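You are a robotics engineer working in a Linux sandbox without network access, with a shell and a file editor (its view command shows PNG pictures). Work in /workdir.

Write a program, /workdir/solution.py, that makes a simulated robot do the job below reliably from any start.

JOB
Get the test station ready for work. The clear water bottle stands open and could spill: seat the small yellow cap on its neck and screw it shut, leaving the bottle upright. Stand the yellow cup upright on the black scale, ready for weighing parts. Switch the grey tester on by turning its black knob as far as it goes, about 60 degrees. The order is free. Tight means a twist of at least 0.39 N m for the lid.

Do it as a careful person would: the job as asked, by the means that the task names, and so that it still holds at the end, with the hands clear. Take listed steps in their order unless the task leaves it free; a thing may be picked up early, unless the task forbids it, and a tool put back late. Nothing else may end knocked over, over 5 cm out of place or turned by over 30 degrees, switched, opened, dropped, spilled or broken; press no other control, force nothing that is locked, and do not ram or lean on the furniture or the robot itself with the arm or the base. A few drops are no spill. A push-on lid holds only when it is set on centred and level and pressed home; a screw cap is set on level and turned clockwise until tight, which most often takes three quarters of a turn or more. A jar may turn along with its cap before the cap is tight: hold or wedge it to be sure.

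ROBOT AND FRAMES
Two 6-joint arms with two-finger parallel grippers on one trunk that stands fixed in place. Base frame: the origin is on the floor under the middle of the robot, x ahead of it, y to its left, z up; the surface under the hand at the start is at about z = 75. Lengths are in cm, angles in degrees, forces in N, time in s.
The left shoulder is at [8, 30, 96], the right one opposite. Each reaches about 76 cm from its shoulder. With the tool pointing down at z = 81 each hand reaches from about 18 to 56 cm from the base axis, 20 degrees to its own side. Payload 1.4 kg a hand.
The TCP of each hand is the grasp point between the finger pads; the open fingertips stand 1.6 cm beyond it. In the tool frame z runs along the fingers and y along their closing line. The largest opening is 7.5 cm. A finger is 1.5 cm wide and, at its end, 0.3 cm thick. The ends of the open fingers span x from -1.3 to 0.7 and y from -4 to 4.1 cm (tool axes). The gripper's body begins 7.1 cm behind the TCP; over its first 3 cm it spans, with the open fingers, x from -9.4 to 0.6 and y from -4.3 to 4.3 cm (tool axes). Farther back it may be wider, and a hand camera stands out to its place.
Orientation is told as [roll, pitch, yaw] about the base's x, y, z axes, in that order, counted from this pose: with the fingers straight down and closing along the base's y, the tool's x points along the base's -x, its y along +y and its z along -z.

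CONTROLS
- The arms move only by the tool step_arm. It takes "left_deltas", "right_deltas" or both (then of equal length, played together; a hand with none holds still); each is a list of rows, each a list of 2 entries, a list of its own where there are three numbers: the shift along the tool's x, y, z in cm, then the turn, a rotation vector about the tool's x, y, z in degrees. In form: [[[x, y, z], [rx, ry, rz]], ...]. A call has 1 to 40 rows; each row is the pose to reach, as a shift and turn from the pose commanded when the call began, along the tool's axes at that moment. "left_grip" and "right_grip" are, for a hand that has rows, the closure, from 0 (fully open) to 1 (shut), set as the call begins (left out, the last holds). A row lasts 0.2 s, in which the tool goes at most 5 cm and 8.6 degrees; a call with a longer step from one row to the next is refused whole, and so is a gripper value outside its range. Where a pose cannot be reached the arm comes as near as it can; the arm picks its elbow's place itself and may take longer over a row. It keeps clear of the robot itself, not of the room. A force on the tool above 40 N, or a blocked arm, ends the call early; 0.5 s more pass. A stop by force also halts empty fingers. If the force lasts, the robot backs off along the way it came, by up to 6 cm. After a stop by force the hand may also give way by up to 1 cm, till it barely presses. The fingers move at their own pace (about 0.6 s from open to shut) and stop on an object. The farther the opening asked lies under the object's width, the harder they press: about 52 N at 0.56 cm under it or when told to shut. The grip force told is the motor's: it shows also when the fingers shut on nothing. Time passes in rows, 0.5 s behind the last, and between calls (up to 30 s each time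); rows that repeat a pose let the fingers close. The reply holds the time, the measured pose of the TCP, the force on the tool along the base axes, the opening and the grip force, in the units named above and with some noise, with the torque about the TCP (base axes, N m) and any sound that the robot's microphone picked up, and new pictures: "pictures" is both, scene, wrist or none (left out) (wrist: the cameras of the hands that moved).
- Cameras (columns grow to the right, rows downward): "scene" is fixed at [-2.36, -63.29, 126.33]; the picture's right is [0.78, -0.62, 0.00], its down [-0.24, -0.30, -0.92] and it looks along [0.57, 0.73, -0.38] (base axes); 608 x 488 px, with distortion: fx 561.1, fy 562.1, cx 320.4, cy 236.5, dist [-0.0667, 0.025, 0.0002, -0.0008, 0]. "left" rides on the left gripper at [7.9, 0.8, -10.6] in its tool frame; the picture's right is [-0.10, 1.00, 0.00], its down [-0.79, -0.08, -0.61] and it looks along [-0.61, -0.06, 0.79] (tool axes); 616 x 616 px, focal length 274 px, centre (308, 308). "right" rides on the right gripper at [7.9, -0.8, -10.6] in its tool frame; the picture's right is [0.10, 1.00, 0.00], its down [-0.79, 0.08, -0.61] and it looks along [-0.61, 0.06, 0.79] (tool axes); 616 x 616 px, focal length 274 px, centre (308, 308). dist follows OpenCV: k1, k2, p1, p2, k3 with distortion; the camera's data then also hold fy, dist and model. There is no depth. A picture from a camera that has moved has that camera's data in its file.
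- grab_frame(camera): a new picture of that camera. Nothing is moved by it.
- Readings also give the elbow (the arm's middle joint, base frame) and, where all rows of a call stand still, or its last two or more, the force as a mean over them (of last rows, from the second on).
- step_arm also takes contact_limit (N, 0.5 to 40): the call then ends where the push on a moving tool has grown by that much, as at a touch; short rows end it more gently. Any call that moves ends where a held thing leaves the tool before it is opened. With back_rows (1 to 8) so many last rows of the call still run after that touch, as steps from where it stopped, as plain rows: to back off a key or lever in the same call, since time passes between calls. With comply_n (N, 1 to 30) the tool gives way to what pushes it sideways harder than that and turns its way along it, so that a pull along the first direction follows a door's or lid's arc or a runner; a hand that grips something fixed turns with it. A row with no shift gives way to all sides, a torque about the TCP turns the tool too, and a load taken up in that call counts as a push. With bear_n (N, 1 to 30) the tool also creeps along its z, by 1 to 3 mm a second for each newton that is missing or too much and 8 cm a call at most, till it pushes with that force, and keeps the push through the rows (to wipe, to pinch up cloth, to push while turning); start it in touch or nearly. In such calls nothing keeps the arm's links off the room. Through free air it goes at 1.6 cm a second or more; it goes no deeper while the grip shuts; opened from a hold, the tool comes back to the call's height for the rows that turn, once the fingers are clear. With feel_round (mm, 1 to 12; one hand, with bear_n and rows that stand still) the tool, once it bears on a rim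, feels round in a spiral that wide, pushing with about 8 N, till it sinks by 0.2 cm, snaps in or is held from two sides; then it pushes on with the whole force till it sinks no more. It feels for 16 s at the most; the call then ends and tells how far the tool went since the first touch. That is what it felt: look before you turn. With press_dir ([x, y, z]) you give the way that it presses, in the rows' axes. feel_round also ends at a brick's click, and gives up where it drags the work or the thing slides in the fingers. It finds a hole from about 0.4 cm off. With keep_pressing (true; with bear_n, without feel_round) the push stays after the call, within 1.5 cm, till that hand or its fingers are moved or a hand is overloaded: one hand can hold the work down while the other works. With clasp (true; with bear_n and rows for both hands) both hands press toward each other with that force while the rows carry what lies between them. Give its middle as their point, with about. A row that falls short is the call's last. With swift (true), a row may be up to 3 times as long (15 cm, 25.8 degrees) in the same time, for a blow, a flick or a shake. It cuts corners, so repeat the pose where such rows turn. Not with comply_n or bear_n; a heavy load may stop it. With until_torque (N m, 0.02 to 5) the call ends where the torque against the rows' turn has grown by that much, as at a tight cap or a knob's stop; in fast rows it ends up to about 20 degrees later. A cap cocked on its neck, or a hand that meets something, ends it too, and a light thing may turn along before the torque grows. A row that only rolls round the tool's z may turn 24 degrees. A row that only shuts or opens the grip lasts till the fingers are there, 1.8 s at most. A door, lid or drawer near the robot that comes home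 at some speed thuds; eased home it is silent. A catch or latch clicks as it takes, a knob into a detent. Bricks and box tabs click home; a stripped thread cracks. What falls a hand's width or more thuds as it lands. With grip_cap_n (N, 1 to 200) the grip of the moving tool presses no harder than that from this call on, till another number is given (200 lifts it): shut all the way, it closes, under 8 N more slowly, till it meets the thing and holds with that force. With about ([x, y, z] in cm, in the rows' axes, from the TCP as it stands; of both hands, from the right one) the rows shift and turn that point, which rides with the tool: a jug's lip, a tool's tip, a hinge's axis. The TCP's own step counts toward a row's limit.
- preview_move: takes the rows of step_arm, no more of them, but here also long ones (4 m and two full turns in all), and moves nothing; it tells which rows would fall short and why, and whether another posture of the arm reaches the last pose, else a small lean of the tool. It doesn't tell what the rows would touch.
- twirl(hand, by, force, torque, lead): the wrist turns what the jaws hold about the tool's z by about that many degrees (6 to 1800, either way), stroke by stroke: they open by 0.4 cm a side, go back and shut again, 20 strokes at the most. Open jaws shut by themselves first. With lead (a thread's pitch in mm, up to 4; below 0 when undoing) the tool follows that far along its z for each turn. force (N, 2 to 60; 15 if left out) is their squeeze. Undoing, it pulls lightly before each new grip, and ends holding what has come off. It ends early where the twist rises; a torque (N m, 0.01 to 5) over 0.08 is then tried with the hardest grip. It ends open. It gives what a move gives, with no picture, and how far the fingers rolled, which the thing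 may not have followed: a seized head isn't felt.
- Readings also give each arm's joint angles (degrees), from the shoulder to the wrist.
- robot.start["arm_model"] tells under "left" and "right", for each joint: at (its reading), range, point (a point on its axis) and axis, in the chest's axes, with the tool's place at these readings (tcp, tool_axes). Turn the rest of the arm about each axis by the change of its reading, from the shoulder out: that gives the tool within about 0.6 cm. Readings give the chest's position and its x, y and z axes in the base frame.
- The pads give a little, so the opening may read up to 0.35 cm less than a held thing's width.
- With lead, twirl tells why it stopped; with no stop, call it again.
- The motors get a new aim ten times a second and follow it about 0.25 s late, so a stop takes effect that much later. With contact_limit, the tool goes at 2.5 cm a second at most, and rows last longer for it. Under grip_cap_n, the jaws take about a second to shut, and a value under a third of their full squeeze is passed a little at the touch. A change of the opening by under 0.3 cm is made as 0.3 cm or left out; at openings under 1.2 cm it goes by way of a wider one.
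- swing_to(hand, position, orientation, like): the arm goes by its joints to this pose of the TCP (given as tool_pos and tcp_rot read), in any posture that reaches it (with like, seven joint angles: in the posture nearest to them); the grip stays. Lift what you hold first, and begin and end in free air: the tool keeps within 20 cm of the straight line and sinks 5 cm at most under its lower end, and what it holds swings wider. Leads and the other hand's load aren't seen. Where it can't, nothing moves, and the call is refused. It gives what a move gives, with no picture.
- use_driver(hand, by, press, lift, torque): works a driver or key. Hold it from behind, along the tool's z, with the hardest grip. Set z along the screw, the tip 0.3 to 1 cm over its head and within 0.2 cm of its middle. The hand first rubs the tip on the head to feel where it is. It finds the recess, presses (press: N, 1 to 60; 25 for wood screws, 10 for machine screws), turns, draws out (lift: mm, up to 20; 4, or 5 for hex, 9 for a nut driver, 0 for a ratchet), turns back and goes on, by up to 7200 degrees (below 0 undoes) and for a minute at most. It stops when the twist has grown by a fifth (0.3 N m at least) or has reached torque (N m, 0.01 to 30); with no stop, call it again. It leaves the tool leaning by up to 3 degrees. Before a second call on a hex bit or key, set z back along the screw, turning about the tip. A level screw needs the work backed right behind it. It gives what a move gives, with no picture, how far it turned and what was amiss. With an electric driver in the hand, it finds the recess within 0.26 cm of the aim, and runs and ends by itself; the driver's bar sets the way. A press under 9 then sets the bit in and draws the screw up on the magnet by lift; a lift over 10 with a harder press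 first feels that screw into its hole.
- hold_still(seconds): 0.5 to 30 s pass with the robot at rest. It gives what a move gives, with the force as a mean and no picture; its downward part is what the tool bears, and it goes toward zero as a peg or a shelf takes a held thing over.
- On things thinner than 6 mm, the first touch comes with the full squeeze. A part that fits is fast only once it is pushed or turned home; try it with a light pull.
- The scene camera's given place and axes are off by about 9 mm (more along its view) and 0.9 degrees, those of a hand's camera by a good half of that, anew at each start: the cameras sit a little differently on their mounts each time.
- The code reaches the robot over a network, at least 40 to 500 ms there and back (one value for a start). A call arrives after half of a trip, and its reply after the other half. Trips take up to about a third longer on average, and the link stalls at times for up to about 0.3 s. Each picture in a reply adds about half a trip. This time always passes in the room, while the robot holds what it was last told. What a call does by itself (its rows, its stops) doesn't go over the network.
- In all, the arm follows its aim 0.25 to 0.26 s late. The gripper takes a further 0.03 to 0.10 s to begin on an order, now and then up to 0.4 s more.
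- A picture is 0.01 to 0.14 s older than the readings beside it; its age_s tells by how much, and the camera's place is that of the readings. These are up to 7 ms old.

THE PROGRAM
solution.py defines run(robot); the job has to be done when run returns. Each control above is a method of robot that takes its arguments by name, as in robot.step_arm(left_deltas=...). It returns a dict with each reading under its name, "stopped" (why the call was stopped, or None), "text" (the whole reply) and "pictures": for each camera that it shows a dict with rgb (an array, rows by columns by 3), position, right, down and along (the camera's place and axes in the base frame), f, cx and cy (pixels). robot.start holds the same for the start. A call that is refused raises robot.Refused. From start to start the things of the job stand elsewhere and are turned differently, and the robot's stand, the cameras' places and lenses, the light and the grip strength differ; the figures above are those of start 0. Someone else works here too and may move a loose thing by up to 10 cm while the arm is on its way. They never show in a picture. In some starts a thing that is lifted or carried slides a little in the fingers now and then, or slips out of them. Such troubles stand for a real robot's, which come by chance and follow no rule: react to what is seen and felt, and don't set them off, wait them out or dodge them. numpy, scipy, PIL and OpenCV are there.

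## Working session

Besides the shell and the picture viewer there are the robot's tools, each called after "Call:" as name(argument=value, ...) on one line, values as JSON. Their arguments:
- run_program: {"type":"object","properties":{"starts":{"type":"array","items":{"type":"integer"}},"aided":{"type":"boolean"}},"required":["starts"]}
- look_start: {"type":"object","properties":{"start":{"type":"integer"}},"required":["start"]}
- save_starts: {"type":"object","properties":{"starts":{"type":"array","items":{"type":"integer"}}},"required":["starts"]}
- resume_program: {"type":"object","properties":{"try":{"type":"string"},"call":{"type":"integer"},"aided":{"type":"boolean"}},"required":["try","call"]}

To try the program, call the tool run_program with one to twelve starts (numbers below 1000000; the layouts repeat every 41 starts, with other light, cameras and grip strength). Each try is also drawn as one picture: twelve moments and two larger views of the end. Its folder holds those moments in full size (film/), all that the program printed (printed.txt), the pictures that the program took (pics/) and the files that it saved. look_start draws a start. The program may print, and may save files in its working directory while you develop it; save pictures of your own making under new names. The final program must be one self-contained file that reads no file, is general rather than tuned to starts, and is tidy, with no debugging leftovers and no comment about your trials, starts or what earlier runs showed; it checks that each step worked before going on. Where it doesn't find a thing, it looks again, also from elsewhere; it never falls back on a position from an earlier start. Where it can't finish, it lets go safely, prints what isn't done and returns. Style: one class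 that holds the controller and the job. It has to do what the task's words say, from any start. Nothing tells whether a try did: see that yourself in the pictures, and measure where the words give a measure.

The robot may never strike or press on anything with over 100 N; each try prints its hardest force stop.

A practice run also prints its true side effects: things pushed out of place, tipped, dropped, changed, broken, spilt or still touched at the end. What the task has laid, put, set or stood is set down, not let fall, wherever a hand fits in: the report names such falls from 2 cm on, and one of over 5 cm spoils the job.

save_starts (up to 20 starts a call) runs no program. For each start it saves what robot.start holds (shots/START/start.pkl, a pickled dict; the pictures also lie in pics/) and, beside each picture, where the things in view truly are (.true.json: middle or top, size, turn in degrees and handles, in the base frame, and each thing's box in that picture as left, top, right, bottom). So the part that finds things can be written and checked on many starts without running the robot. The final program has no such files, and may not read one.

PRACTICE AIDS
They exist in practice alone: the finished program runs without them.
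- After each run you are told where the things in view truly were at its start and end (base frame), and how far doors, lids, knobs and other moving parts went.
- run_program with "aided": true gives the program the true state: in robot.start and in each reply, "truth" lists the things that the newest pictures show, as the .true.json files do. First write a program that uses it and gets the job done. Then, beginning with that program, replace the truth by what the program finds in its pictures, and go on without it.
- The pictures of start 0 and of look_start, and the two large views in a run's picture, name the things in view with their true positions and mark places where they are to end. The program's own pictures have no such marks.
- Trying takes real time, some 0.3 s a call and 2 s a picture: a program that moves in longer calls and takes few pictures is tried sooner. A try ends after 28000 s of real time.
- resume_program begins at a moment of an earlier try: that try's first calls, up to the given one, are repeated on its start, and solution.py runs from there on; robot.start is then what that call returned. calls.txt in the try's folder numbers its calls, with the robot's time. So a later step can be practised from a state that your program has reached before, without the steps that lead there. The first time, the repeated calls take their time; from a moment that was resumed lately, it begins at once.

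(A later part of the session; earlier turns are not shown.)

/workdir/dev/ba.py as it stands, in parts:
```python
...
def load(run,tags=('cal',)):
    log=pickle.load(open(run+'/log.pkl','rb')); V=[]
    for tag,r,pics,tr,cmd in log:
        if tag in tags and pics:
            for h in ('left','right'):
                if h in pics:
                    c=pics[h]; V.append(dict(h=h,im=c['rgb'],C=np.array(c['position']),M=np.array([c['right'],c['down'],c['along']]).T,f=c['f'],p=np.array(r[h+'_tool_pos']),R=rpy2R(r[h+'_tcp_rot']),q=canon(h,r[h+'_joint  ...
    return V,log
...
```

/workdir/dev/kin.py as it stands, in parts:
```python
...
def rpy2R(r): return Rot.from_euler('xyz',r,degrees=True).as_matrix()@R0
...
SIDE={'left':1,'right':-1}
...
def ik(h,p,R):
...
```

```bash
cd /workdir; ls runs/008_start2 runs/008_start2/pics; cat runs/008_start2/log.txt | cut -c1-220; cat dev/mont.py; cat dev/summ.py; python dev/summ.py; python -c "
import json;d=json.load(open('shots/2/pics/000_scene.true.json'))
for t in d['things']: print(t)
" | cut -c1-330
```

```text
runs/008_start2:
calls.txt
film
film.png
log.pkl
log.txt
pics
printed.txt
solution.py

runs/008_start2/pics:
000_left.json
000_left.png
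000_right.json
000_right.png
000_scene.json
000_scene.png
007_right.json
007_right.png
012_left.json
012_left.png
013_left.json
013_left.png
015_left.json
015_left.png
018_left.json
018_left.png
021_right.json
021_right.png
023_right.json
023_right.png
026_right.json
026_right.png
028_right.json
028_right.png
029_scene.json
029_scene.png
1.3 go left [39.71 29.87 96.37] err [-0.29 -0.13 -0.63] [-0.3  1.2 -0.3] F [-4.1, 0.3, -3.6] T [-0.06, -0.07, -0.01] gap 7.52 0.0 None
2.5 go right [ 39.8  -30.03  96.31] err [-0.2  -0.03 -0.69] [-0.1  1.2  0.2] F [-1.7, 1.1, -2.7] T [-0.01, -0.05, -0.02] gap 7.52 0.1 None
4.1 jgo left [ 41.83  25.1  105.33] err [-0.17  0.1  -0.67] [-0.09  1.3  -0.24] F [-0.2, 2.0, -2.5] T [-0.02, 0.04, 0.0] gap 7.52 0.0 None
5.7 jgo right [ 41.97 -24.98 105.32] err [-0.03  0.02 -0.68] [-0.09  1.3   0.16] F [2.0, -0.9, -0.7] T [0.03, 0.03, 0.07] gap 7.52 0.1 None
7.5 jgo left [ 28.15  15.63 108.24] err [ 0.15 -0.37  0.24] [-0.48 -0.2  -0.13] F [3.5, -0.5, 1.9] T [-0.09, -0.05, -0.05] gap 7.52 0.1 None
11.2 jgo right [ 30.24   2.02 115.  ] err [0.24 0.02 0.  ] [ 0.03  0.41 -0.42] F [1.1, 0.6, 2.0] T [-0.07, 0.12, -0.06] gap 7.52 0.1 None
14.9 jgo right [ 41.8  -24.86 106.19] err [-0.2   0.14  0.19] [ 0.18 -0.2   0.58] F [-3.5, 0.2, -2.5] T [0.05, -0.01, 0.02] gap 7.52 0.2 None
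16.7 jgo left [ 41.61  25.08 105.92] err [-0.39  0.08 -0.08] [0.09 0.2  0.54] F [1.0, -0.8, 0.3] T [0.1, 0.06, 0.06] gap 7.52 0.1 None
18.5 cal left [ 50.28   9.85 101.19] err [-0.22  0.35  0.19] [0.13 0.27 0.6 ] F [-1.2, 0.4, -0.1] T [0.01, 0.08, 0.04] gap 7.52 0.1 None
20.0 cal left [46.15 11.4  99.07] err [ 0.15 -0.1   0.07] [-0.08  0.37  0.27] F [4.3, -1.6, 1.1] T [0.03, 0.05, -0.04] gap 7.52 0.1 None
21.3 jgo left [45.38 17.72 99.1 ] err [ 0.38 -0.28  0.1 ] [-0.12 -0.39  0.18] F [3.5, -2.2, 0.0] T [-0.02, -0.04, 0.06] gap 7.52 0.1 None
22.9 cal left [42.22 16.18 87.48] err [0.22 0.18 0.48] [ 0.14 -0.1   0.55] F [-0.7, 1.6, 3.5] T [0.05, 0.08, 0.04] gap 7.52 0.0 None
24.6 jgo left [44.73 21.91 91.46] err [-0.27 -0.09 -0.54] [ 0.11  0.59 -0.6 ] F [-1.1, -0.5, -2.8] T [0.0, -0.07, -0.03] gap 7.52 0.0 None
26.6 cal left [60.58 21.12 80.11] err [-0.42  0.12  0.11] [-0.05  0.62  0.17] F [-4.7, -0.4, 0.8] T [0.0, 0.07, 0.02] gap 7.52 0.0 None
28.7 jgo left [45.61 24.89 96.08] err [ 0.61 -0.11  0.08] [-0.22 -0.77  0.35] F [4.2, -1.1, 1.1] T [0.03, -0.11, 0.02] gap 7.52 0.1 None
30.9 cal right [ 33.19 -10.18  94.42] err [ 0.19 -0.18  0.42] [ 0.13 -0.52 -0.45] F [0.2, 1.1, 2.5] T [-0.08, 0.04, -0.09] gap 7.52 0.0 None
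32.5 jgo right [ 42.22 -22.13  93.81] err [ 0.22 -0.13 -0.19] [-0.29  0.53 -0.25] F [4.0, 0.8, 0.0] T [-0.05, 0.03, -0.04] gap 7.52 0.1 None
36.2 cal right [ 36.87 -16.09  86.14] err [-0.13 -0.09  0.14] [-0.54 -0.27  0.13] F [-3.2, 0.5, -1.0] T [-0.07, -0.04, -0.03] gap 7.52 0.0 None
39.9 jgo right [ 41.92 -22.12  95.69] err [-0.08 -0.12 -0.31] [0.07 0.56 0.15] F [2.7, -0.4, 1.2] T [0.02, 0.03, 0.04] gap 7.52 0.0 None
43.5 cal right [ 63.69 -10.16  90.2 ] err [-0.31 -0.16  0.2 ] [-0.27  0.19  0.33] F [-3.8, -2.5, 0.8] T [-0.03, 0.04, 0.09] gap 7.52 0.1 None
45.2 cal right [70.5  -5.94 81.51] err [0.   0.06 0.51] [ 0.02 -0.15  0.36] F [-5.2, -3.5, 1.8] T [0.0, -0.01, 0.03] gap 7.52 0.0 None
import sys,cv2,numpy as np
out=sys.argv[1]; nc=int(sys.argv[2]); sc=float(sys.argv[3])
ims=[cv2.imread(p) for p in sys.argv[4:]]
H=max(i.shape[0] for i in ims);W=max(i.shape[1] for i in ims)
ims=[cv2.resize(cv2.copyMakeBorder(i,0,H-i.shape[0],0,W-i.shape[1],0),None,fx=sc,fy=sc,interpolation=cv2.INTER_AREA if sc<1 else cv2.INTER_CUBIC) for i in ims]
while len(ims)%nc: ims.append(ims[0]*0)
cv2.imwrite(out,np.vstack([np.hstack(ims[i:i+nc]) for i in range(0,len(ims),nc)]))
import json,pickle,sys,glob,os
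import numpy as np
for s in sorted(int(os.path.basename(p)) for p in glob.glob('shots/*')):
    t=json.load(open(f'shots/{s}/pics/000_scene.true.json'))['things']
    D={x['name']:x for x in t}
    for c in ('left','right'):
        for x in json.load(open(f'shots/{s}/pics/000_{c}.true.json'))['things']: D.setdefault(x['name'],x)
    d=pickle.load(open(f'shots/{s}/start.pkl','rb'))
    g=lambda n,k: D[n].get(k) if n in D else None
    print(s,'cup',g('plastic cup','centre'),g('plastic cup','size'),g('plastic cup','tilt'),'bot',g('water bottle','centre'),g('water bottle','size'),'lid',g('lid','centre'),g('lid','size'),g('lid','tilt'),'pan',g('bench scale pan','top'),g('bench scale pan','size'),g('bench scale pan','yaw'),'knob',g('tester power knob','centre'),g('tester power knob','axis'))
    print('     ',d['left_tool_pos'],d['right_tool_pos'],d['pictures']['scene']['position'],d['pictures']['scene']['along'],d['pictures']['scene']['f'],d['pictures']['left']['f'],d['pictures']['right']['f'],sorted(set(D)-{'plastic cup','water bottle','lid','bench scale pan','tester power knob','bench scale'}) if s<3 else '')
0 cup [36.9, -5.9, 80.0] [7.4, 7.2, 10.0] 0 bot [60.7, 9.7, 85.6] [6.4, 6.4, 21.3] lid [62.9, 20.5, 75.6] [3.2, 3.2, 1.3] 0 pan [62.8, -23.2, 76.8] [14.6, 14.0] -135.0 knob [74.2, -6.6, 79.0] [0.71, -0.71, 0.0]
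      [39.77, 29.99, 88.46] [39.91, -30.03, 88.44] [ -2.36 -63.29 126.33] [ 0.5734  0.7253 -0.3809] 561.1 274.5 274.5 ['batch card', 'bench scale tare button', 'ink pad', 'marker pen', 'rubber stamp', 'sponge', 'switch wire', 'test switch', 'test switch lever']
1 cup [34.6, -2.1, 80.0] [7.4, 7.2, 10.0] 0 bot [55.4, 4.6, 85.6] [6.4, 6.4, 21.3] lid [59.4, 17.0, 75.6] [3.2, 3.2, 1.3] 0 pan [59.3, -26.7, 76.8] [14.6, 14.0] -135.0 knob [70.7, -10.1, 79.0] [0.71, -0.71, 0.0]
      [39.75, 29.73, 88.55] [39.69, -30.0, 88.44] [ 32.88  45.51 164.74] [ 0.0556 -0.5981 -0.7995] 629.6 274.5 274.5 ['batch card', 'bench scale tare button', 'ink pad', 'marker pen', 'rubber stamp', 'sponge', 'switch wire', 'test switch', 'test switch lever']
2 cup [30.3, -9.5, 80.0] [7.4, 7.2, 10.0] 0 bot [50.5, 8.8, 85.6] [6.4, 6.4, 21.3] lid [62.9, 20.5, 75.6] [3.2, 3.2, 1.3] 0 pan [62.8, -23.2, 76.8] [14.6, 14.0] -135.0 knob [74.2, -6.6, 79.0] [0.71, -0.71, 0.0]
      [39.85, 29.73, 88.98] [39.38, -29.99, 88.41] [ 75.97  52.   153.73] [-0.3394 -0.584  -0.7374] 597.4 274.5 274.5 ['batch card', 'bench scale tare button', 'ink pad', 'marker pen', 'rubber stamp', 'sponge', 'switch wire', 'test switch', 'test switch lever']
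3 cup [36.6, -16.8, 80.0] [7.4, 7.2, 10.0] 0 bot [47.9, 10.5, 85.6] [6.4, 6.4, 21.3] lid [62.9, 20.5, 75.6] [3.2, 3.2, 1.3] 0 pan [62.8, -23.2, 76.8] [14.6, 14.0] -135.0 knob [74.2, -6.6, 79.0] [0.71, -0.71, 0.0]
      [39.69, 30.07, 88.59] [39.79, -30.03, 88.47] [ 96.4   42.49 142.2 ] [-0.587  -0.5279 -0.6138] 545.1 274.5 274.5 
4 cup [41.6, -6.4, 80.0] [7.4, 7.2, 10.0] 0 bot [56.4, 6.3, 85.6] [6.4, 6.4, 21.3] lid None None None pan [59.3, -26.7, 76.8] [14.6, 14.0] -135.0 knob [70.7, -10.1, 79.0] [0.71, -0.71, 0.0]
      [39.71, 30.28, 88.49] [39.78, -29.98, 88.43] [ 52.52 -53.9  167.52] [-0.1115  0.4983 -0.8598] 485.5 274.5 274.5 
5 cup [31.7, -14.3, 80.0] [7.4, 7.2, 10.0] 0 bot [58.2, 4.2, 85.6] [6.4, 6.4, 21.3] lid [66.5, 17.0, 75.6] [3.2, 3.2, 1.3] 0 pan [66.3, -26.7, 76.8] [14.6, 14.0] -135.0 knob [77.7, -10.1, 79.0] [0.71, -0.71, 0.0]
      [39.76, 29.97, 88.56] [39.77, -29.97, 88.45] [ 98.82  50.88 190.09] [-0.3888 -0.461  -0.7977] 630.2 274.5 274.5 
6 cup [31.4, -13.6, 80.0] [7.4, 7.2, 10.0] 0 bot [47.8, 7.5, 85.6] [6.4, 6.4, 21.3] lid [62.9, 20.5, 75.6] [3.2, 3.2, 1.3] 0 pan [62.8, -23.2, 76.8] [14.6, 14.0] -135.0 knob [74.2, -6.6, 79.0] [0.71, -0.71, 0.0]
      [39.9, 29.69, 88.5] [39.92, -29.93, 88.41] [ 60.39  59.63 147.64] [-0.2009 -0.7001 -0.6852] 594.2 274.5 274.5 
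7 cup [48.3, -4.9, 80.0] [7.4, 7.2, 10.0] 0 bot [44.5, 6.0, 85.6] [6.4, 6.4, 21.3] lid [62.9, 20.5, 75.6] [3.2, 3.2, 1.3] 0 pan [62.8, -23.2, 76.8] [14.6, 14.0] -135.0 knob [74.2, -6.6, 79.0] [0.71, -0.71, 0.0]
      [39.98, 30.02, 88.59] [39.53, -30.03, 88.44] [ 91.28  26.85 164.71] [-0.491  -0.3413 -0.8015] 548.4 274.5 274.5 
8 cup [42.7, 2.3, 80.0] [7.4, 7.2, 10.0] 0 bot [55.2, 13.7, 85.6] [6.4, 6.4, 21.3] lid [62.9, 20.5, 75.6] [3.2, 3.2, 1.3] 0 pan [62.8, -23.2, 76.8] [14.6, 14.0] -135.0 knob [74.2, -6.6, 79.0] [0.71, -0.71, 0.0]
      [39.6, 29.74, 88.81] [39.81, -29.97, 88.43] [ 90.78  34.92 160.97] [-0.4602 -0.4016 -0.7918] 625.4 274.5 274.5 
9 cup [37.8, -12.2, 80.0] [7.4, 7.2, 10.0] 0 bot [49.3, 3.7, 85.6] [6.4, 6.4, 21.3] lid [62.9, 20.5, 75.6] [3.2, 3.2, 1.3] 0 pan [62.8, -23.2, 76.8] [14.6, 14.0] -135.0 knob [74.2, -6.6, 79.0] [0.71, -0.71, 0.0]
      [39.8, 30.01, 88.48] [39.65, -30.09, 88.45] [   7.63 -107.91  139.37] [ 0.378   0.8493 -0.3684] 630.2 274.5 274.5 
10 cup [42.8, -20.5, 80.0] [7.4, 7.2, 10.0] 0 bot [42.6, 8.6, 85.6] [6.4, 6.4, 21.3] lid [40.0, 29.0, 75.6] [3.2, 3.2, 1.3] 0 pan [70.8, -2.0, 76.8] [14.6, 14.0] -90.0 knob [67.1, 17.8, 79.0] [1.0, 0.0, 0.0]
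      [39.65, 29.75, 88.44] [39.78, -30.09, 88.43] [ 81.11 -63.67 143.43] [-0.4529  0.6844 -0.5714] 521.7 274.5 274.5 
11 cup [43.2, -3.6, 80.0] [7.4, 7.2, 10.0] 0 bot [52.3, 7.6, 85.6] [6.4, 6.4, 21.3] lid [59.4, 17.0, 75.6] [3.2, 3.2, 1.3] 0 pan [59.3, -26.7, 76.8] [14.6, 14.0] -135.0 knob [70.7, -10.1, 79.0] [0.71, -0.71, 0.0]
      [39.69, 29.99, 88.52] [39.86, -29.98, 88.42] [ 19.46 -22.62 176.39] [ 0.3302  0.2172 -0.9186] 630.2 274.5 274.5 
12 cup [39.4, -8.8, 80.0] [7.4, 7.2, 10.0] 0 bot [56.4, 10.1, 85.6] [6.4, 6.4, 21.3] lid [62.9, 20.5, 75.6] [3.2, 3.2, 1.3] 0 pan [62.8, -23.2, 76.8] [14.6, 14.0] -135.0 knob [74.2, -6.6, 79.0] [0.71, -0.71, 0.0]
      [39.38, 30.1, 89.02] [39.74, -30.0, 88.42] [ 2.3800e+00 -2.0000e-02  1.4755e+02] [ 0.4637 -0.0015 -0.886 ] 256.5 274.5 274.5 
13 cup [33.2, 0.1, 80.0] [7.4, 7.2, 10.0] 0 bot [47.7, 18.7, 85.6] [6.4, 6.4, 21.3] lid [62.9, 20.5, 75.6] [3.2, 3.2, 1.3] 0 pan [62.8, -23.2, 76.8] [14.6, 14.0] -135.0 knob [74.2, -6.6, 79.0] [0.71, -0.71, 0.0]
      [39.64, 29.77, 88.48] [39.72, -29.75, 88.43] [ 41.36 -55.83 164.31] [-0.0297  0.6003 -0.7992] 439.6 274.5 274.5 
14 cup [42.4, 0.1, 80.0] [7.4, 7.2, 10.0] 0 bot [52.0, 12.0, 85.6] [6.4, 6.4, 21.3] lid [62.9, 20.5, 75.6] [3.2, 3.2, 1.3] 0 pan [62.8, -23.2, 76.8] [14.6, 14.0] -135.0 knob [74.2, -6.6, 79.0] [0.71, -0.71, 0.0]
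      [39.94, 30.23, 88.6] [39.93, -29.94, 88.46] [114.08  25.13 144.34] [-0.74   -0.3378 -0.5816] 597.9 274.5 274.5 
15 cup [36.8, -0.1, 80.0] [7.4, 7.2, 10.0] 0 bot [45.5, 7.1, 85.6] [6.4, 6.4, 21.3] lid [59.4, 17.0, 75.6] [3.2, 3.2, 1.3] 0 pan [59.3, -26.7, 76.8] [14.6, 14.0] -135.0 knob [70.7, -10.1, 79.0] [0.71, -0.71, 0.0]
      [39.79, 29.73, 88.52] [39.67, -30.01, 88.43] [ 71.41  47.36 160.35] [-0.326  -0.5381 -0.7773] 622.5 274.5 274.5 
16 cup [26.0, -12.7, 80.0] [7.4, 7.2, 10.0] 0 bot [50.7, 24.0, 85.6] [6.4, 6.4, 21.3] lid [59.4, 17.0, 75.6] [3.2, 3.2, 1.3] 0 pan [59.3, -26.7, 76.8] [14.6, 14.0] -135.0 knob [70.7, -10.1, 79.0] [0.71, -0.71, 0.0]
      [30.57, 30.01, 88.5] [39.76, -29.97, 88.43] [  8.4  -13.5  177.23] [ 0.2859  0.1431 -0.9475] 395.6 274.5 274.5 
17 cup [30.8, -1.7, 80.0] [7.4, 7.2, 10.0] 0 bot [48.1, 21.2, 85.6] [6.4, 6.4, 21.3] lid [59.4, 17.0, 75.6] [3.2, 3.2, 1.3] 0 pan [59.3, -26.7, 76.8] [14.6, 14.0] -135.0 knob [70.7, -10.1, 79.0] [0.71, -0.71, 0.0]
      [39.79, 30.1, 88.54] [39.68, -29.94, 88.41] [ 96.99  45.5  144.83] [-0.6103 -0.5095 -0.6066] 605.9 274.5 274.5 
18 cup [39.8, -2.2, 80.0] [7.4, 7.2, 10.0] 0 bot [52.5, 3.7, 85.6] [6.4, 6.4, 21.3] lid [62.9, 20.5, 75.6] [3.2, 3.2, 1.3] 0 pan [62.8, -23.2, 76.8] [14.6, 14.0] -135.0 knob [74.2, -6.6, 79.0] [0.71, -0.71, 0.0]
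      [39.77, 29.77, 88.52] [39.75, -30.0, 88.41] [ 27.64  72.24 187.57] [ 0.1205 -0.6047 -0.7873] 630.2 274.5 274.5 
19 cup [39.7, -8.1, 80.0] [7.4, 7.2, 10.0] 0 bot [59.6, 8.7, 85.6] [6.4, 6.4, 21.3] lid [62.9, 20.5, 75.6] [3.2, 3.2, 1.3] 0 pan [62.8, -23.2, 76.8] [14.6, 14.0] -135.0 knob [74.2, -6.6, 79.0] [0.71, -0.71, 0.0]
      [39.76, 30.03, 88.51] [39.81, -30.28, 88.44] [ 83.22  34.17 164.92] [-0.3798 -0.401  -0.8336] 588.9 274.5 274.5 
20 cup [40.0, 1.6, 80.0] [7.4, 7.2, 10.0] 0 bot [52.6, 6.9, 85.6] [6.4, 6.4, 21.3] lid [62.9, 20.5, 75.6] [3.2, 3.2, 1.3] 0 pan [62.8, -23.2, 76.8] [14.6, 14.0] -135.0 knob [74.2, -6.6, 79.0] [0.71, -0.71, 0.0]
      [39.73, 30.08, 88.53] [39.86, -30.34, 88.4] [ 94.26  43.05 152.25] [-0.5122 -0.5061 -0.694 ] 586.3 274.5 274.5 
21 cup [35.0, -14.8, 80.0] [7.4, 7.2, 10.0] 0 bot [52.6, 18.4, 85.6] [6.4, 6.4, 21.3] lid [62.9, 20.5, 75.6] [3.2, 3.2, 1.3] 0 pan [62.8, -23.2, 76.8] [14.6, 14.0] -135.0 knob [74.2, -6.6, 79.0] [0.71, -0.71, 0.0]
      [39.9, 29.72, 88.68] [39.5, -30.33, 88.55] [ 78.38  45.33 154.35] [-0.4001 -0.5174 -0.7564] 539.4 274.5 274.5 
22 cup [48.1, -13.0, 80.0] [7.4, 7.2, 10.0] 0 bot [48.1, 3.8, 85.6] [6.4, 6.4, 21.3] lid [62.9, 13.4, 75.6] [3.2, 3.2, 1.3] 0 pan [62.8, -30.3, 76.8] [14.6, 14.0] -135.0 knob [74.2, -13.7, 79.0] [0.71, -0.71, 0.0]
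      [39.77, 29.73, 88.49] [39.77, -30.3, 88.45] [113.53  24.26 147.68] [-0.7169 -0.3709 -0.5903] 624.3 274.5 274.5 
23 cup [30.2, -16.9, 80.0] [7.4, 7.2, 10.0] 0 bot [56.5, 9.7, 85.6] [6.4, 6.4, 21.3] lid [62.9, 20.5, 75.6] [3.2, 3.2, 1.3] 0 pan [62.8, -23.2, 76.8] [14.6, 14.0] -135.0 knob [74.2, -6.6, 79.0] [0.71, -0.71, 0.0]
      [39.66, 29.78, 88.51] [39.71, -29.96, 88.43] [  2.95   0.71 148.12] [ 0.5289  0.0496 -0.8472] 293.8 274.5 274.5 
24 cup [22.4, -29.4, 80.0] [7.4, 7.2, 10.0] 0 bot [41.4, -29.0, 85.6] [6.4, 6.4, 21.3] lid [59.0, -35.0, 75.6] [3.2, 3.2, 1.3] 0 pan None None None knob [47.8, -62.1, 79.0] [0.0, -1.0, 0.0]
      [39.76, 30.14, 89.17] [49.86, -29.83, 87.88] [105.75  19.75 155.1 ] [-0.6793 -0.4707 -0.5629] 630.2 274.5 274.5 
25 cup [41.7, -12.2, 80.0] [7.4, 7.2, 10.0] 0 bot [52.0, 7.4, 85.6] [6.4, 6.4, 21.3] lid [62.9, 13.4, 75.6] [3.2, 3.2, 1.3] 0 pan [62.8, -30.3, 76.8] [14.6, 14.0] -135.0 knob [74.2, -13.7, 79.0] [0.71, -0.71, 0.0]
      [39.66, 30.1, 88.53] [39.76, -29.98, 88.43] [ 30.47  46.62 163.58] [ 0.16   -0.6418 -0.75  ] 630.2 274.5 274.5 
26 cup [39.6, -16.0, 80.0] [7.4, 7.2, 10.0] 0 bot [58.5, 23.3, 85.6] [6.4, 6.4, 21.3] lid [66.5, 17.0, 75.6] [3.2, 3.2, 1.3] 0 pan [66.3, -26.7, 76.8] [14.6, 14.0] -135.0 knob [77.7, -10.1, 79.0] [0.71, -0.71, 0.0]
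      [39.88, 30.32, 88.5] [39.78, -29.96, 88.43] [ 76.92  53.32 153.26] [-0.3533 -0.5986 -0.7189] 613.7 274.5 274.5 
27 cup [38.7, -4.6, 80.0] [7.4, 7.2, 10.0] 0 bot [55.9, 13.2, 85.6] [6.4, 6.4, 21.3] lid [62.9, 20.5, 75.6] [3.2, 3.2, 1.3] 0 pan [62.8, -23.2, 76.8] [14.6, 14.0] -135.0 knob [74.2, -6.6, 79.0] [0.71, -0.71, 0.0]
      [39.8, 29.99, 89.32] [40.05, -30.07, 88.85] [107.24  34.67 145.76] [-0.6611 -0.4281 -0.6162] 615.8 274.5 274.5 
28 cup [33.6, -3.2, 80.0] [7.4, 7.2, 10.0] 0 bot [53.1, 2.8, 85.6] [6.4, 6.4, 21.3] lid [62.9, 20.5, 75.6] [3.2, 3.2, 1.3] 0 pan [62.8, -23.2, 76.8] [14.6, 14.0] -135.0 knob [74.2, -6.6, 79.0] [0.71, -0.71, 0.0]
      [39.46, 30.0, 88.83] [39.85, -30.19, 88.39] [ 86.79  33.99 164.07] [-0.4206 -0.399  -0.8148] 588.5 274.5 274.5 
29 cup [40.2, -10.5, 80.0] [7.4, 7.2, 10.0] 0 bot [24.3, 14.4, 85.6] [6.4, 6.4, 21.3] lid [35.0, 34.0, 75.6] [3.2, 3.2, 1.3] 0 pan [65.8, 3.0, 76.8] [14.6, 14.0] -90.0 knob [62.1, 22.8, 79.0] [1.0, 0.0, 0.0]
      [39.61, 30.08, 88.8] [39.88, -30.29, 88.44] [ 79.78 -50.72 152.91] [-0.4487  0.6084 -0.6546] 499.8 274.5 274.5 
30 cup [45.6, -6.0, 80.0] [7.4, 7.2, 10.0] 0 bot [55.6, 16.2, 85.6] [6.4, 6.4, 21.3] lid [62.9, 20.5, 75.6] [3.2, 3.2, 1.3] 0 pan [62.8, -23.2, 76.8] [14.6, 14.0] -135.0 knob [74.2, -6.6, 79.0] [0.71, -0.71, 0.0]
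      [39.32, 30.05, 89.06] [39.38, -30.3, 88.45] [ 87.93  32.84 163.85] [-0.4367 -0.3687 -0.8206] 625.1 274.5 274.5 
31 cup [46.0, -4.6, 80.0] [7.4, 7.2, 10.0] 0 bot [44.3, 10.9, 85.6] [6.4, 6.4, 21.3] lid [62.9, 13.4, 75.6] [3.2, 3.2, 1.3] 0 pan [62.8, -30.3, 76.8] [14.6, 14.0] -135.0 knob [74.2, -13.7, 79.0] [0.71, -0.71, 0.0]
      [39.97, 29.95, 88.56] [39.76, -30.0, 88.45] [ 52.76 -63.69 164.06] [-0.0693  0.6014 -0.7959] 440.7 274.5 274.5 
32 cup [38.0, -6.3, 80.0] [7.4, 7.2, 10.0] 0 bot [55.4, 27.0, 85.6] [6.4, 6.4, 21.3] lid [62.9, 20.5, 75.6] [3.2, 3.2, 1.3] 0 pan [62.8, -23.2, 76.8] [14.6, 14.0] -135.0 knob [74.2, -6.6, 79.0] [0.71, -0.71, 0.0]
      [39.5, 29.93, 88.94] [39.6, -30.26, 88.43] [  2.41   0.59 147.61] [ 0.469   0.0395 -0.8823] 286.9 274.5 274.5 
33 cup [47.5, -13.1, 80.0] [7.4, 7.2, 10.0] 0 bot [35.4, -12.0, 85.6] [6.4, 6.4, 21.3] lid [45.0, 14.0, 75.6] [3.2, 3.2, 1.3] 0 pan [75.8, -17.0, 76.8] [14.6, 14.0] -90.0 knob [72.1, 2.8, 79.0] [1.0, 0.0, 0.0]
      [39.73, 29.94, 88.46] [39.39, -30.01, 88.43] [ 93.63  48.86 162.24] [-0.4787 -0.5649 -0.6721] 603.5 274.5 274.5 
34 cup [47.1, -21.0, 80.0] [7.4, 7.2, 10.0] 0 bot [38.7, -6.8, 85.6] [6.4, 6.4, 21.3] lid [50.0, 19.0, 75.6] [3.2, 3.2, 1.3] 0 pan [80.8, -12.0, 76.8] [14.6, 14.0] -90.0 knob [77.1, 7.8, 79.0] [1.0, 0.0, 0.0]
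      [39.82, 29.9, 88.63] [39.45, -30.26, 88.5] [ 69.11  70.88 152.79] [-0.2085 -0.7769 -0.5941] 622.9 274.5 274.5 
35 cup [33.9, -20.9, 80.0] [7.4, 7.2, 10.0] 0 bot [53.5, 27.8, 85.6] [6.4, 6.4, 21.3] lid [62.9, 20.5, 75.6] [3.2, 3.2, 1.3] 0 pan [62.8, -23.2, 76.8] [14.6, 14.0] -135.0 knob [74.2, -6.6, 79.0] [0.71, -0.71, 0.0]
      [39.77, 29.93, 88.49] [39.76, -29.95, 88.45] [-17.95 -90.93 220.7 ] [ 0.4168  0.5302 -0.7383] 630.2 274.5 274.5 
36 cup [35.2, -12.0, 80.0] [7.4, 7.2, 10.0] 0 bot [53.2, 13.9, 85.6] [6.4, 6.4, 21.3] lid [62.9, 20.5, 75.6] [3.2, 3.2, 1.3] 0 pan [62.8, -23.2, 76.8] [14.6, 14.0] -135.0 knob [74.2, -6.6, 79.0] [0.71, -0.71, 0.0]
      [39.42, 30.05, 88.52] [39.79, -30.25, 88.44] [ 81.7   64.76 124.06] [-0.4378 -0.8172 -0.3749] 538.3 274.5 274.5 
37 cup [30.4, -5.7, 80.0] [7.4, 7.2, 10.0] 0 bot [47.7, 2.4, 85.6] [6.4, 6.4, 21.3] lid [62.9, 20.5, 75.6] [3.2, 3.2, 1.3] 0 pan [62.8, -23.2, 76.8] [14.6, 14.0] -135.0 knob [74.2, -6.6, 79.0] [0.71, -0.71, 0.0]
      [39.86, 30.17, 88.56] [39.78, -29.97, 88.4] [ 29.46  43.18 167.88] [ 0.0966 -0.5014 -0.8598] 512.2 274.5 274.5 
38 cup [31.8, -17.8, 80.0] [7.4, 7.2, 10.0] 0 bot [42.1, 1.4, 85.6] [6.4, 6.4, 21.3] lid [62.9, 13.4, 75.6] [3.2, 3.2, 1.3] 0 pan [62.8, -30.3, 76.8] [14.6, 14.0] -135.0 knob [74.2, -13.7, 79.0] [0.71, -0.71, 0.0]
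      [39.83, 29.96, 88.52] [39.38, -30.28, 88.41] [ 47.91  44.71 164.99] [-0.0996 -0.573  -0.8135] 617.6 274.5 274.5 
39 cup [37.9, -2.3, 80.0] [7.4, 7.2, 10.0] 0 bot [42.8, 7.8, 85.6] [6.4, 6.4, 21.3] lid [62.9, 20.5, 75.6] [3.2, 3.2, 1.3] 0 pan [62.8, -23.2, 76.8] [14.6, 14.0] -135.0 knob [74.2, -6.6, 79.0] [0.71, -0.71, 0.0]
      [39.56, 30.29, 88.62] [39.68, -30.23, 88.46] [ 81.79  51.66 153.31] [-0.4148 -0.5715 -0.7081] 569.7 274.5 274.5 
40 cup [30.3, -13.6, 80.0] [7.4, 7.2, 10.0] 0 bot [43.3, 7.6, 85.6] [6.4, 6.4, 21.3] lid [62.9, 20.5, 75.6] [3.2, 3.2, 1.3] 0 pan [62.8, -23.2, 76.8] [14.6, 14.0] -135.0 knob [74.2, -6.6, 79.0] [0.71, -0.71, 0.0]
      [39.77, 29.99, 88.53] [39.69, -29.99, 88.41] [ 88.35  34.14 158.89] [-0.4792 -0.4164 -0.7727] 532.9 274.5 274.5 
41 cup [36.9, -5.9, 80.0] [7.4, 7.2, 10.0] 0 bot [60.7, 9.7, 85.6] [6.4, 6.4, 21.3] lid [62.9, 20.5, 75.6] [3.2, 3.2, 1.3] 0 pan [62.8, -23.2, 76.8] [14.6, 14.0] -135.0 knob [74.2, -6.6, 79.0] [0.71, -0.71, 0.0]
      [39.79, 29.98, 88.52] [39.87, -30.1, 88.44] [ 58.14 -52.37 165.94] [-0.1767  0.4993 -0.8482] 477.6 274.5 274.5 
42 cup [34.6, -2.1, 80.0] [7.4, 7.2, 10.0] 0 bot [55.4, 4.6, 85.6] [6.4, 6.4, 21.3] lid [59.4, 17.0, 75.6] [3.2, 3.2, 1.3] 0 pan [59.3, -26.7, 76.8] [14.6, 14.0] -135.0 knob [70.7, -10.1, 79.0] [0.71, -0.71, 0.0]
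      [39.73, 30.31, 88.57] [39.64, -29.96, 88.46] [ 86.79  52.88 146.53] [-0.4696 -0.6188 -0.6297] 630.2 274.5 274.5 
65 cup [22.4, -29.4, 80.0] [7.4, 7.2, 10.0] 0 bot [41.4, -29.0, 85.6] [6.4, 6.4, 21.3] lid [59.0, -35.0, 75.6] [3.2, 3.2, 1.3] 0 pan [28.0, -65.8, 76.8] [14.6, 14.0] -180.0 knob [47.8, -62.1, 79.0] [0.0, -1.0, 0.0]
      [39.79, 29.97, 89.15] [49.84, -29.86, 87.89] [ 98.76  13.89 166.44] [-0.6189 -0.4171 -0.6655] 630.2 274.5 274.5 
106 cup [22.4, -29.4, 80.0] [7.4, 7.2, 10.0] 0 bot [41.4, -29.0, 85.6] [6.4, 6.4, 21.3] lid [59.0, -35.0, 75.6] [3.2, 3.2, 1.3] 0 pan [28.0, -65.8, 76.8] [14.6, 14.0] -180.0 knob [47.8, -62.1, 79.0] [0.0, -1.0, 0.0]
      [39.8, 30.04, 89.2] [49.87, -29.84, 87.88] [ 98.28   7.45 169.99] [-0.6102 -0.3619 -0.7048] 630.2 274.5 274.5 
{'name': 'plastic cup', 'centre': [30.3, -9.5, 80.0], 'size': [7.4, 7.2, 10.0], 'yaw': -174.0, 'tilt': 0, 'foot_top_z': [75.0, 85.0], 'box': [346, 163, 388, 228]}
{'name': 'bench scale pan', 'top': [62.8, -23.2, 76.8], 'size': [14.6, 14.0], 'yaw': -135.0}
{'name': 'tester power knob', 'centre': [74.2, -6.6, 79.0], 'handles': [[73.8, -6.2, 79.0]], 'moves': 'turns', 'axis': [0.71, -0.71, 0.0], 'pivot': [74.7, -7.1, 79.0], 'now': 0.0, 'shut_open': [0.0, 60.0], 'box': [129, 306, 147, 321]}
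{'name': 'water bottle', 'centre': [50.5, 8.8, 85.6], 'size': [6.4, 6.4, 21.3], 'yaw': -18.0, 'tilt': 0, 'foot_top_z': [75.0, 96.3], 'box': [297, 238, 343, 352]}
{'name': 'batch card', 'centre': [33.9, -32.5, 75.1], 'size': [12.7, 7.6, 0.2], 'yaw': -131.0, 'tilt': 0, 'foot_top_z': [75.0, 75.2], 'box': [262, 133, 311, 177]}
{'name': 'rubber stamp', 'centre': [43.8, -39.6, 78.9], 'size': [6.2, 3.2, 7.8], 'yaw': -125.0, 'tilt': 0, 'foot_top_z': [75.0, 82.8], 'handles': [[43.8, -39.6, 81.1]], 'box': [218, 120, 238, 160]}
{'name': 'test switch lever', 'centre': [42.5, -21.2, 75.3], 'handles': [[42.8, -21.8, 75.3]], 'moves': 'turns', 'axis': [0.0, 0.0, 1.0], 'pivot': [42.1, -20.3, 75.3], 'now': -0.0, 'shut_open': [0.0, 16.0]}
{'name': 'marker pen', 'centre': [49.5, -32.5, 75.9], 'size': [13.5, 2.0, 1.8], 'yaw': -50.0, 'tilt': 0, 'foot_top_z': [75.0, 76.8], 'box': [185, 165, 250, 190]}
{'name': 'test switch', 'centre': [43.5, -20.2, 75.3], 'size': [2.1, 2.0, 0.7], 'yaw': -135.0, 'tilt': 0, 'foot_top_z': [75.0, 75.7], 'box': [267, 200, 281, 210]}
{'name': 'bench scale tare button', 'centre': [51.5, -19.7, 76.9], 'handles': [[51.5, -19.7, 77.1]], 'moves': 'slides', 'axis': [0.0, 0.0, -1.0], 'now': -0.0, 'shut_open': [0.0, 0.2], 'box': [230, 214, 240, 222]}
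{'name': 'sponge', 'centre': [38.2, -49.5, 76.6], 'corners': [[43.2, -51.5, 75.3], [38.1, -44.1, 75.3], [33.2, -47.6, 76.7], [38.3, -54.9, 77.9]], 'top_z': 78.2, 'box': [207, 99, 251, 131]}
{'name': 'ink pad', 'centre': [25.3, -42.6, 75.8], 'size': [11.0, 14.4, 1.6], 'yaw': -135.0, 'tilt': 0, 'foot_top_z': [75.0, 76.6], 'box': [274, 95, 337, 136]}
{'name': 'bench scale', 'centre': [61.5, -21.9, 75.9], 'size': [17.0, 22.0, 1.8], 'yaw': -135.0, 'tilt': 0, 'foot_top_z': [75.0, 76.8], 'box': [106, 190, 250, 279]}
{'name': 'switch wire', 'centre': [54.2, -10.7, 75.1], 'corners': [[64.2, -1.8, 75.1], [64.2, -1.8, 75.1], [44.6, -20.0, 75.3], [44.6, -20.0, 75.3]], 'top_z': 75.3, 'box': [212, 209, 269, 324]}
{'name': 'switch wire', 'centre': [52.9, -9.4, 75.1], 'corners': [[44.1, -19.5, 75.3], [61.7, 0.7, 75.1], [61.7, 0.7, 75.1], [44.1, -19.5, 75.3]], 'top_z': 75.3, 'box': [233, 210, 274, 328]}
{'name': 'lid', 'centre': [62.9, 20.5, 75.6], 'size': [3.2, 3.2, 1.3], 'yaw': -135.0, 'tilt': 0, 'foot_top_z': [75.0, 76.3], 'box': [275, 421, 297, 446]}
```

```bash
cd /workdir; python dev/mont.py pics/m1.png 2 1 runs/008_start2/pics/012_left.png runs/008_start2/pics/013_left.png runs/008_start2/pics/015_left.png runs/008_start2/pics/018_left.png; python dev/mont.py pics/m2.png 2 1 runs/008_start2/pics/021_right.png runs/008_start2/pics/023_right.png runs/008_start2/pics/026_right.png runs/008_start2/pics/028_right.png
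```

```text
(no output)
```

View /workdir/pics/m1.png

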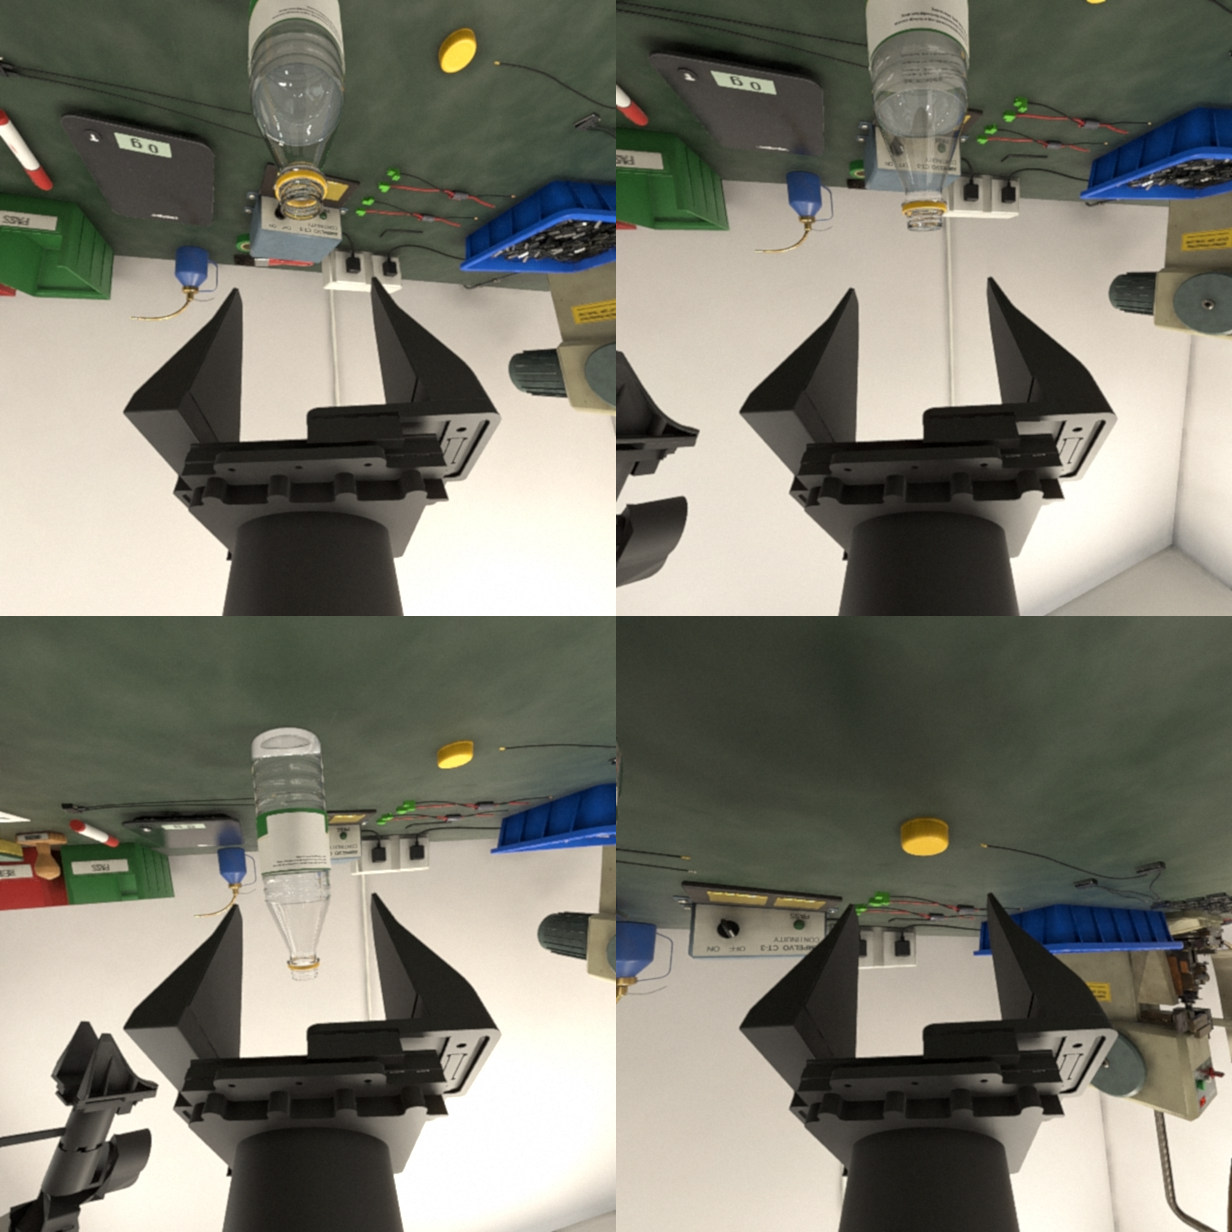

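View /workdir/pics/m2.png

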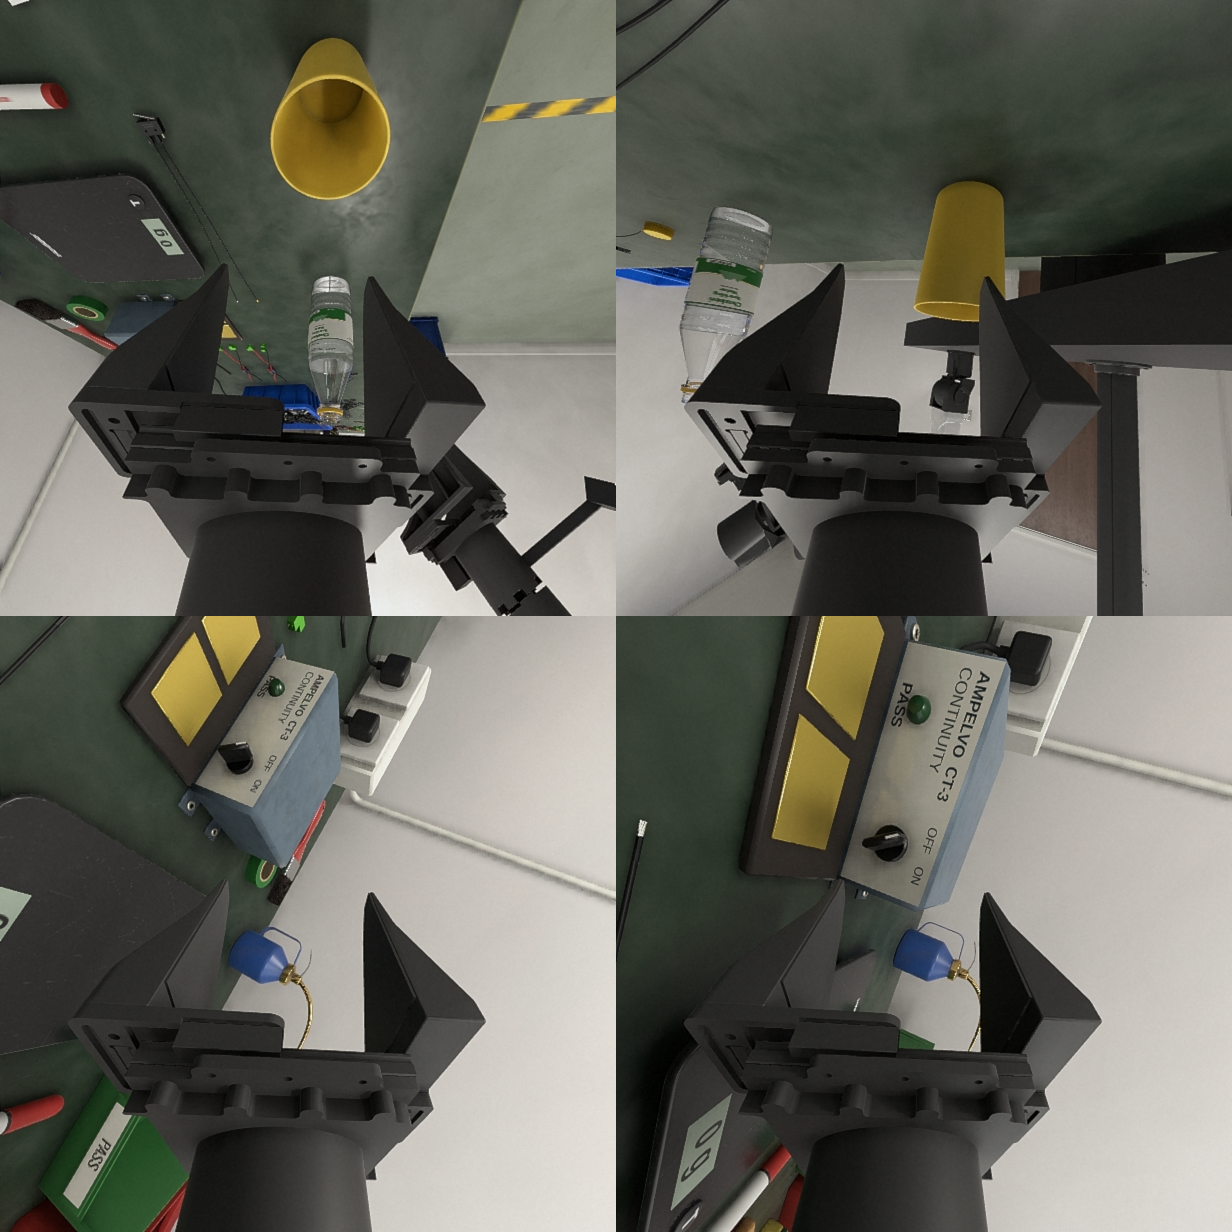

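```bash
cd /workdir; export OMP_NUM_THREADS=1; cat > dev/lag.py <<'E'
import pickle,sys,numpy as np
sys.path.insert(0,'/workdir/dev')
from kin import *
np.set_printoptions(precision=2,suppress=True,linewidth=200)
for run in sys.argv[1:]:
    log=pickle.load(open(run+'/log.pkl','rb'))
    for h in SIDE:
        prev=None;A=[];B=[]
        for tag,r,p,t,cmd in log:
            qc=ik(h,*cmd[h]); qm=ik(h,np.array(r[h+'_tool_pos']),rpy2R(r[h+'_tcp_rot']))
            if qc is None or qm is None: continue
            if prev is not None and abs(qc-prev).max()>1: A.append(qc-prev);B.append(qm-qc)
            prev=qc
        A=np.array(A);B=np.array(B)
        if len(A)<4: continue
        print(run,h,len(A))
        for s in (1,-1):
            print('  dir',s,np.array([B[s*A[:,j]>2,j].mean() for j in range(6)]),'sd',np.array([B[s*A[:,j]>2,j].std() for j in range(6)]))
E
python dev/lag.py runs/008_start2 runs/007_start2 runs/007_start19 2>/dev/null
python - <<'E'
import cv2,numpy as np
def crop(f,x0,y0,w,h,s): return cv2.resize(cv2.imread('/workdir/runs/008_start2/pics/'+f)[y0:y0+h,x0:x0+w],None,fx=s,fy=s,interpolation=cv2.INTER_CUBIC)
a=[crop('012_left.png',262,150,80,80,6),crop('013_left.png',268,175,80,80,6),crop('015_left.png',263,310,80,80,6),crop('018_left.png',268,180,80,80,6),crop('012_left.png',418,10,80,80,6),crop('028_right.png',228,190,80,80,6)]
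cv2.imwrite('/workdir/pics/m1.png',np.vstack([np.hstack(a[:3]),np.hstack(a[3:])]))
E
```

```text
runs/008_start2 left 11
  dir 1 [-0.1  -0.66 -0.78 -0.31 -0.36 -0.3 ] sd [0.16 0.09 0.18 0.33 0.09 0.14]
  dir -1 [0.07 0.51 0.7  0.53 0.34 0.16] sd [0.27 0.13 0.29 0.49 0.09 0.28]
runs/008_start2 right 10
  dir 1 [-0.13 -0.7  -0.46 -0.08 -0.3  -0.3 ] sd [0.11 0.14 0.24 0.13 0.15 0.1 ]
  dir -1 [-0.01  0.6   0.54  0.16  0.29  0.17] sd [0.17 0.28 0.24 0.2  0.07 0.2 ]
runs/007_start2 left 13
  dir 1 [-0.11 -0.74 -0.43 -0.23 -0.42 -0.29] sd [0.09 0.21 0.49 0.3  0.15 0.11]
  dir -1 [0.18 0.33 0.64 0.32 0.25 0.27] sd [0.25 0.13 0.32 0.52 0.18 0.15]
runs/007_start2 right 16
  dir 1 [-0.14 -0.49 -0.34 -0.22 -0.31 -0.23] sd [0.09 0.42 0.3  0.4  0.13 0.1 ]
  dir -1 [0.07 0.62 0.52 0.08 0.28 0.4 ] sd [0.12 0.23 0.88 0.38 0.12 0.16]
runs/007_start19 left 13
  dir 1 [-0.06 -0.76 -0.35 -0.3  -0.4  -0.07] sd [0.15 0.29 0.4  0.21 0.09 0.08]
  dir -1 [0.16 0.42 0.85 0.32 0.38 0.29] sd [0.09 0.28 0.31 0.27 0.15 0.22]
runs/007_start19 right 16
  dir 1 [-0.05 -0.56 -0.27 -0.15 -0.36 -0.32] sd [0.08 0.52 0.37 0.69 0.2  0.16]
  dir -1 [0.18 0.55 0.54 0.29 0.29 0.25] sd [0.17 0.28 1.15 0.32 0.13 0.11]
```

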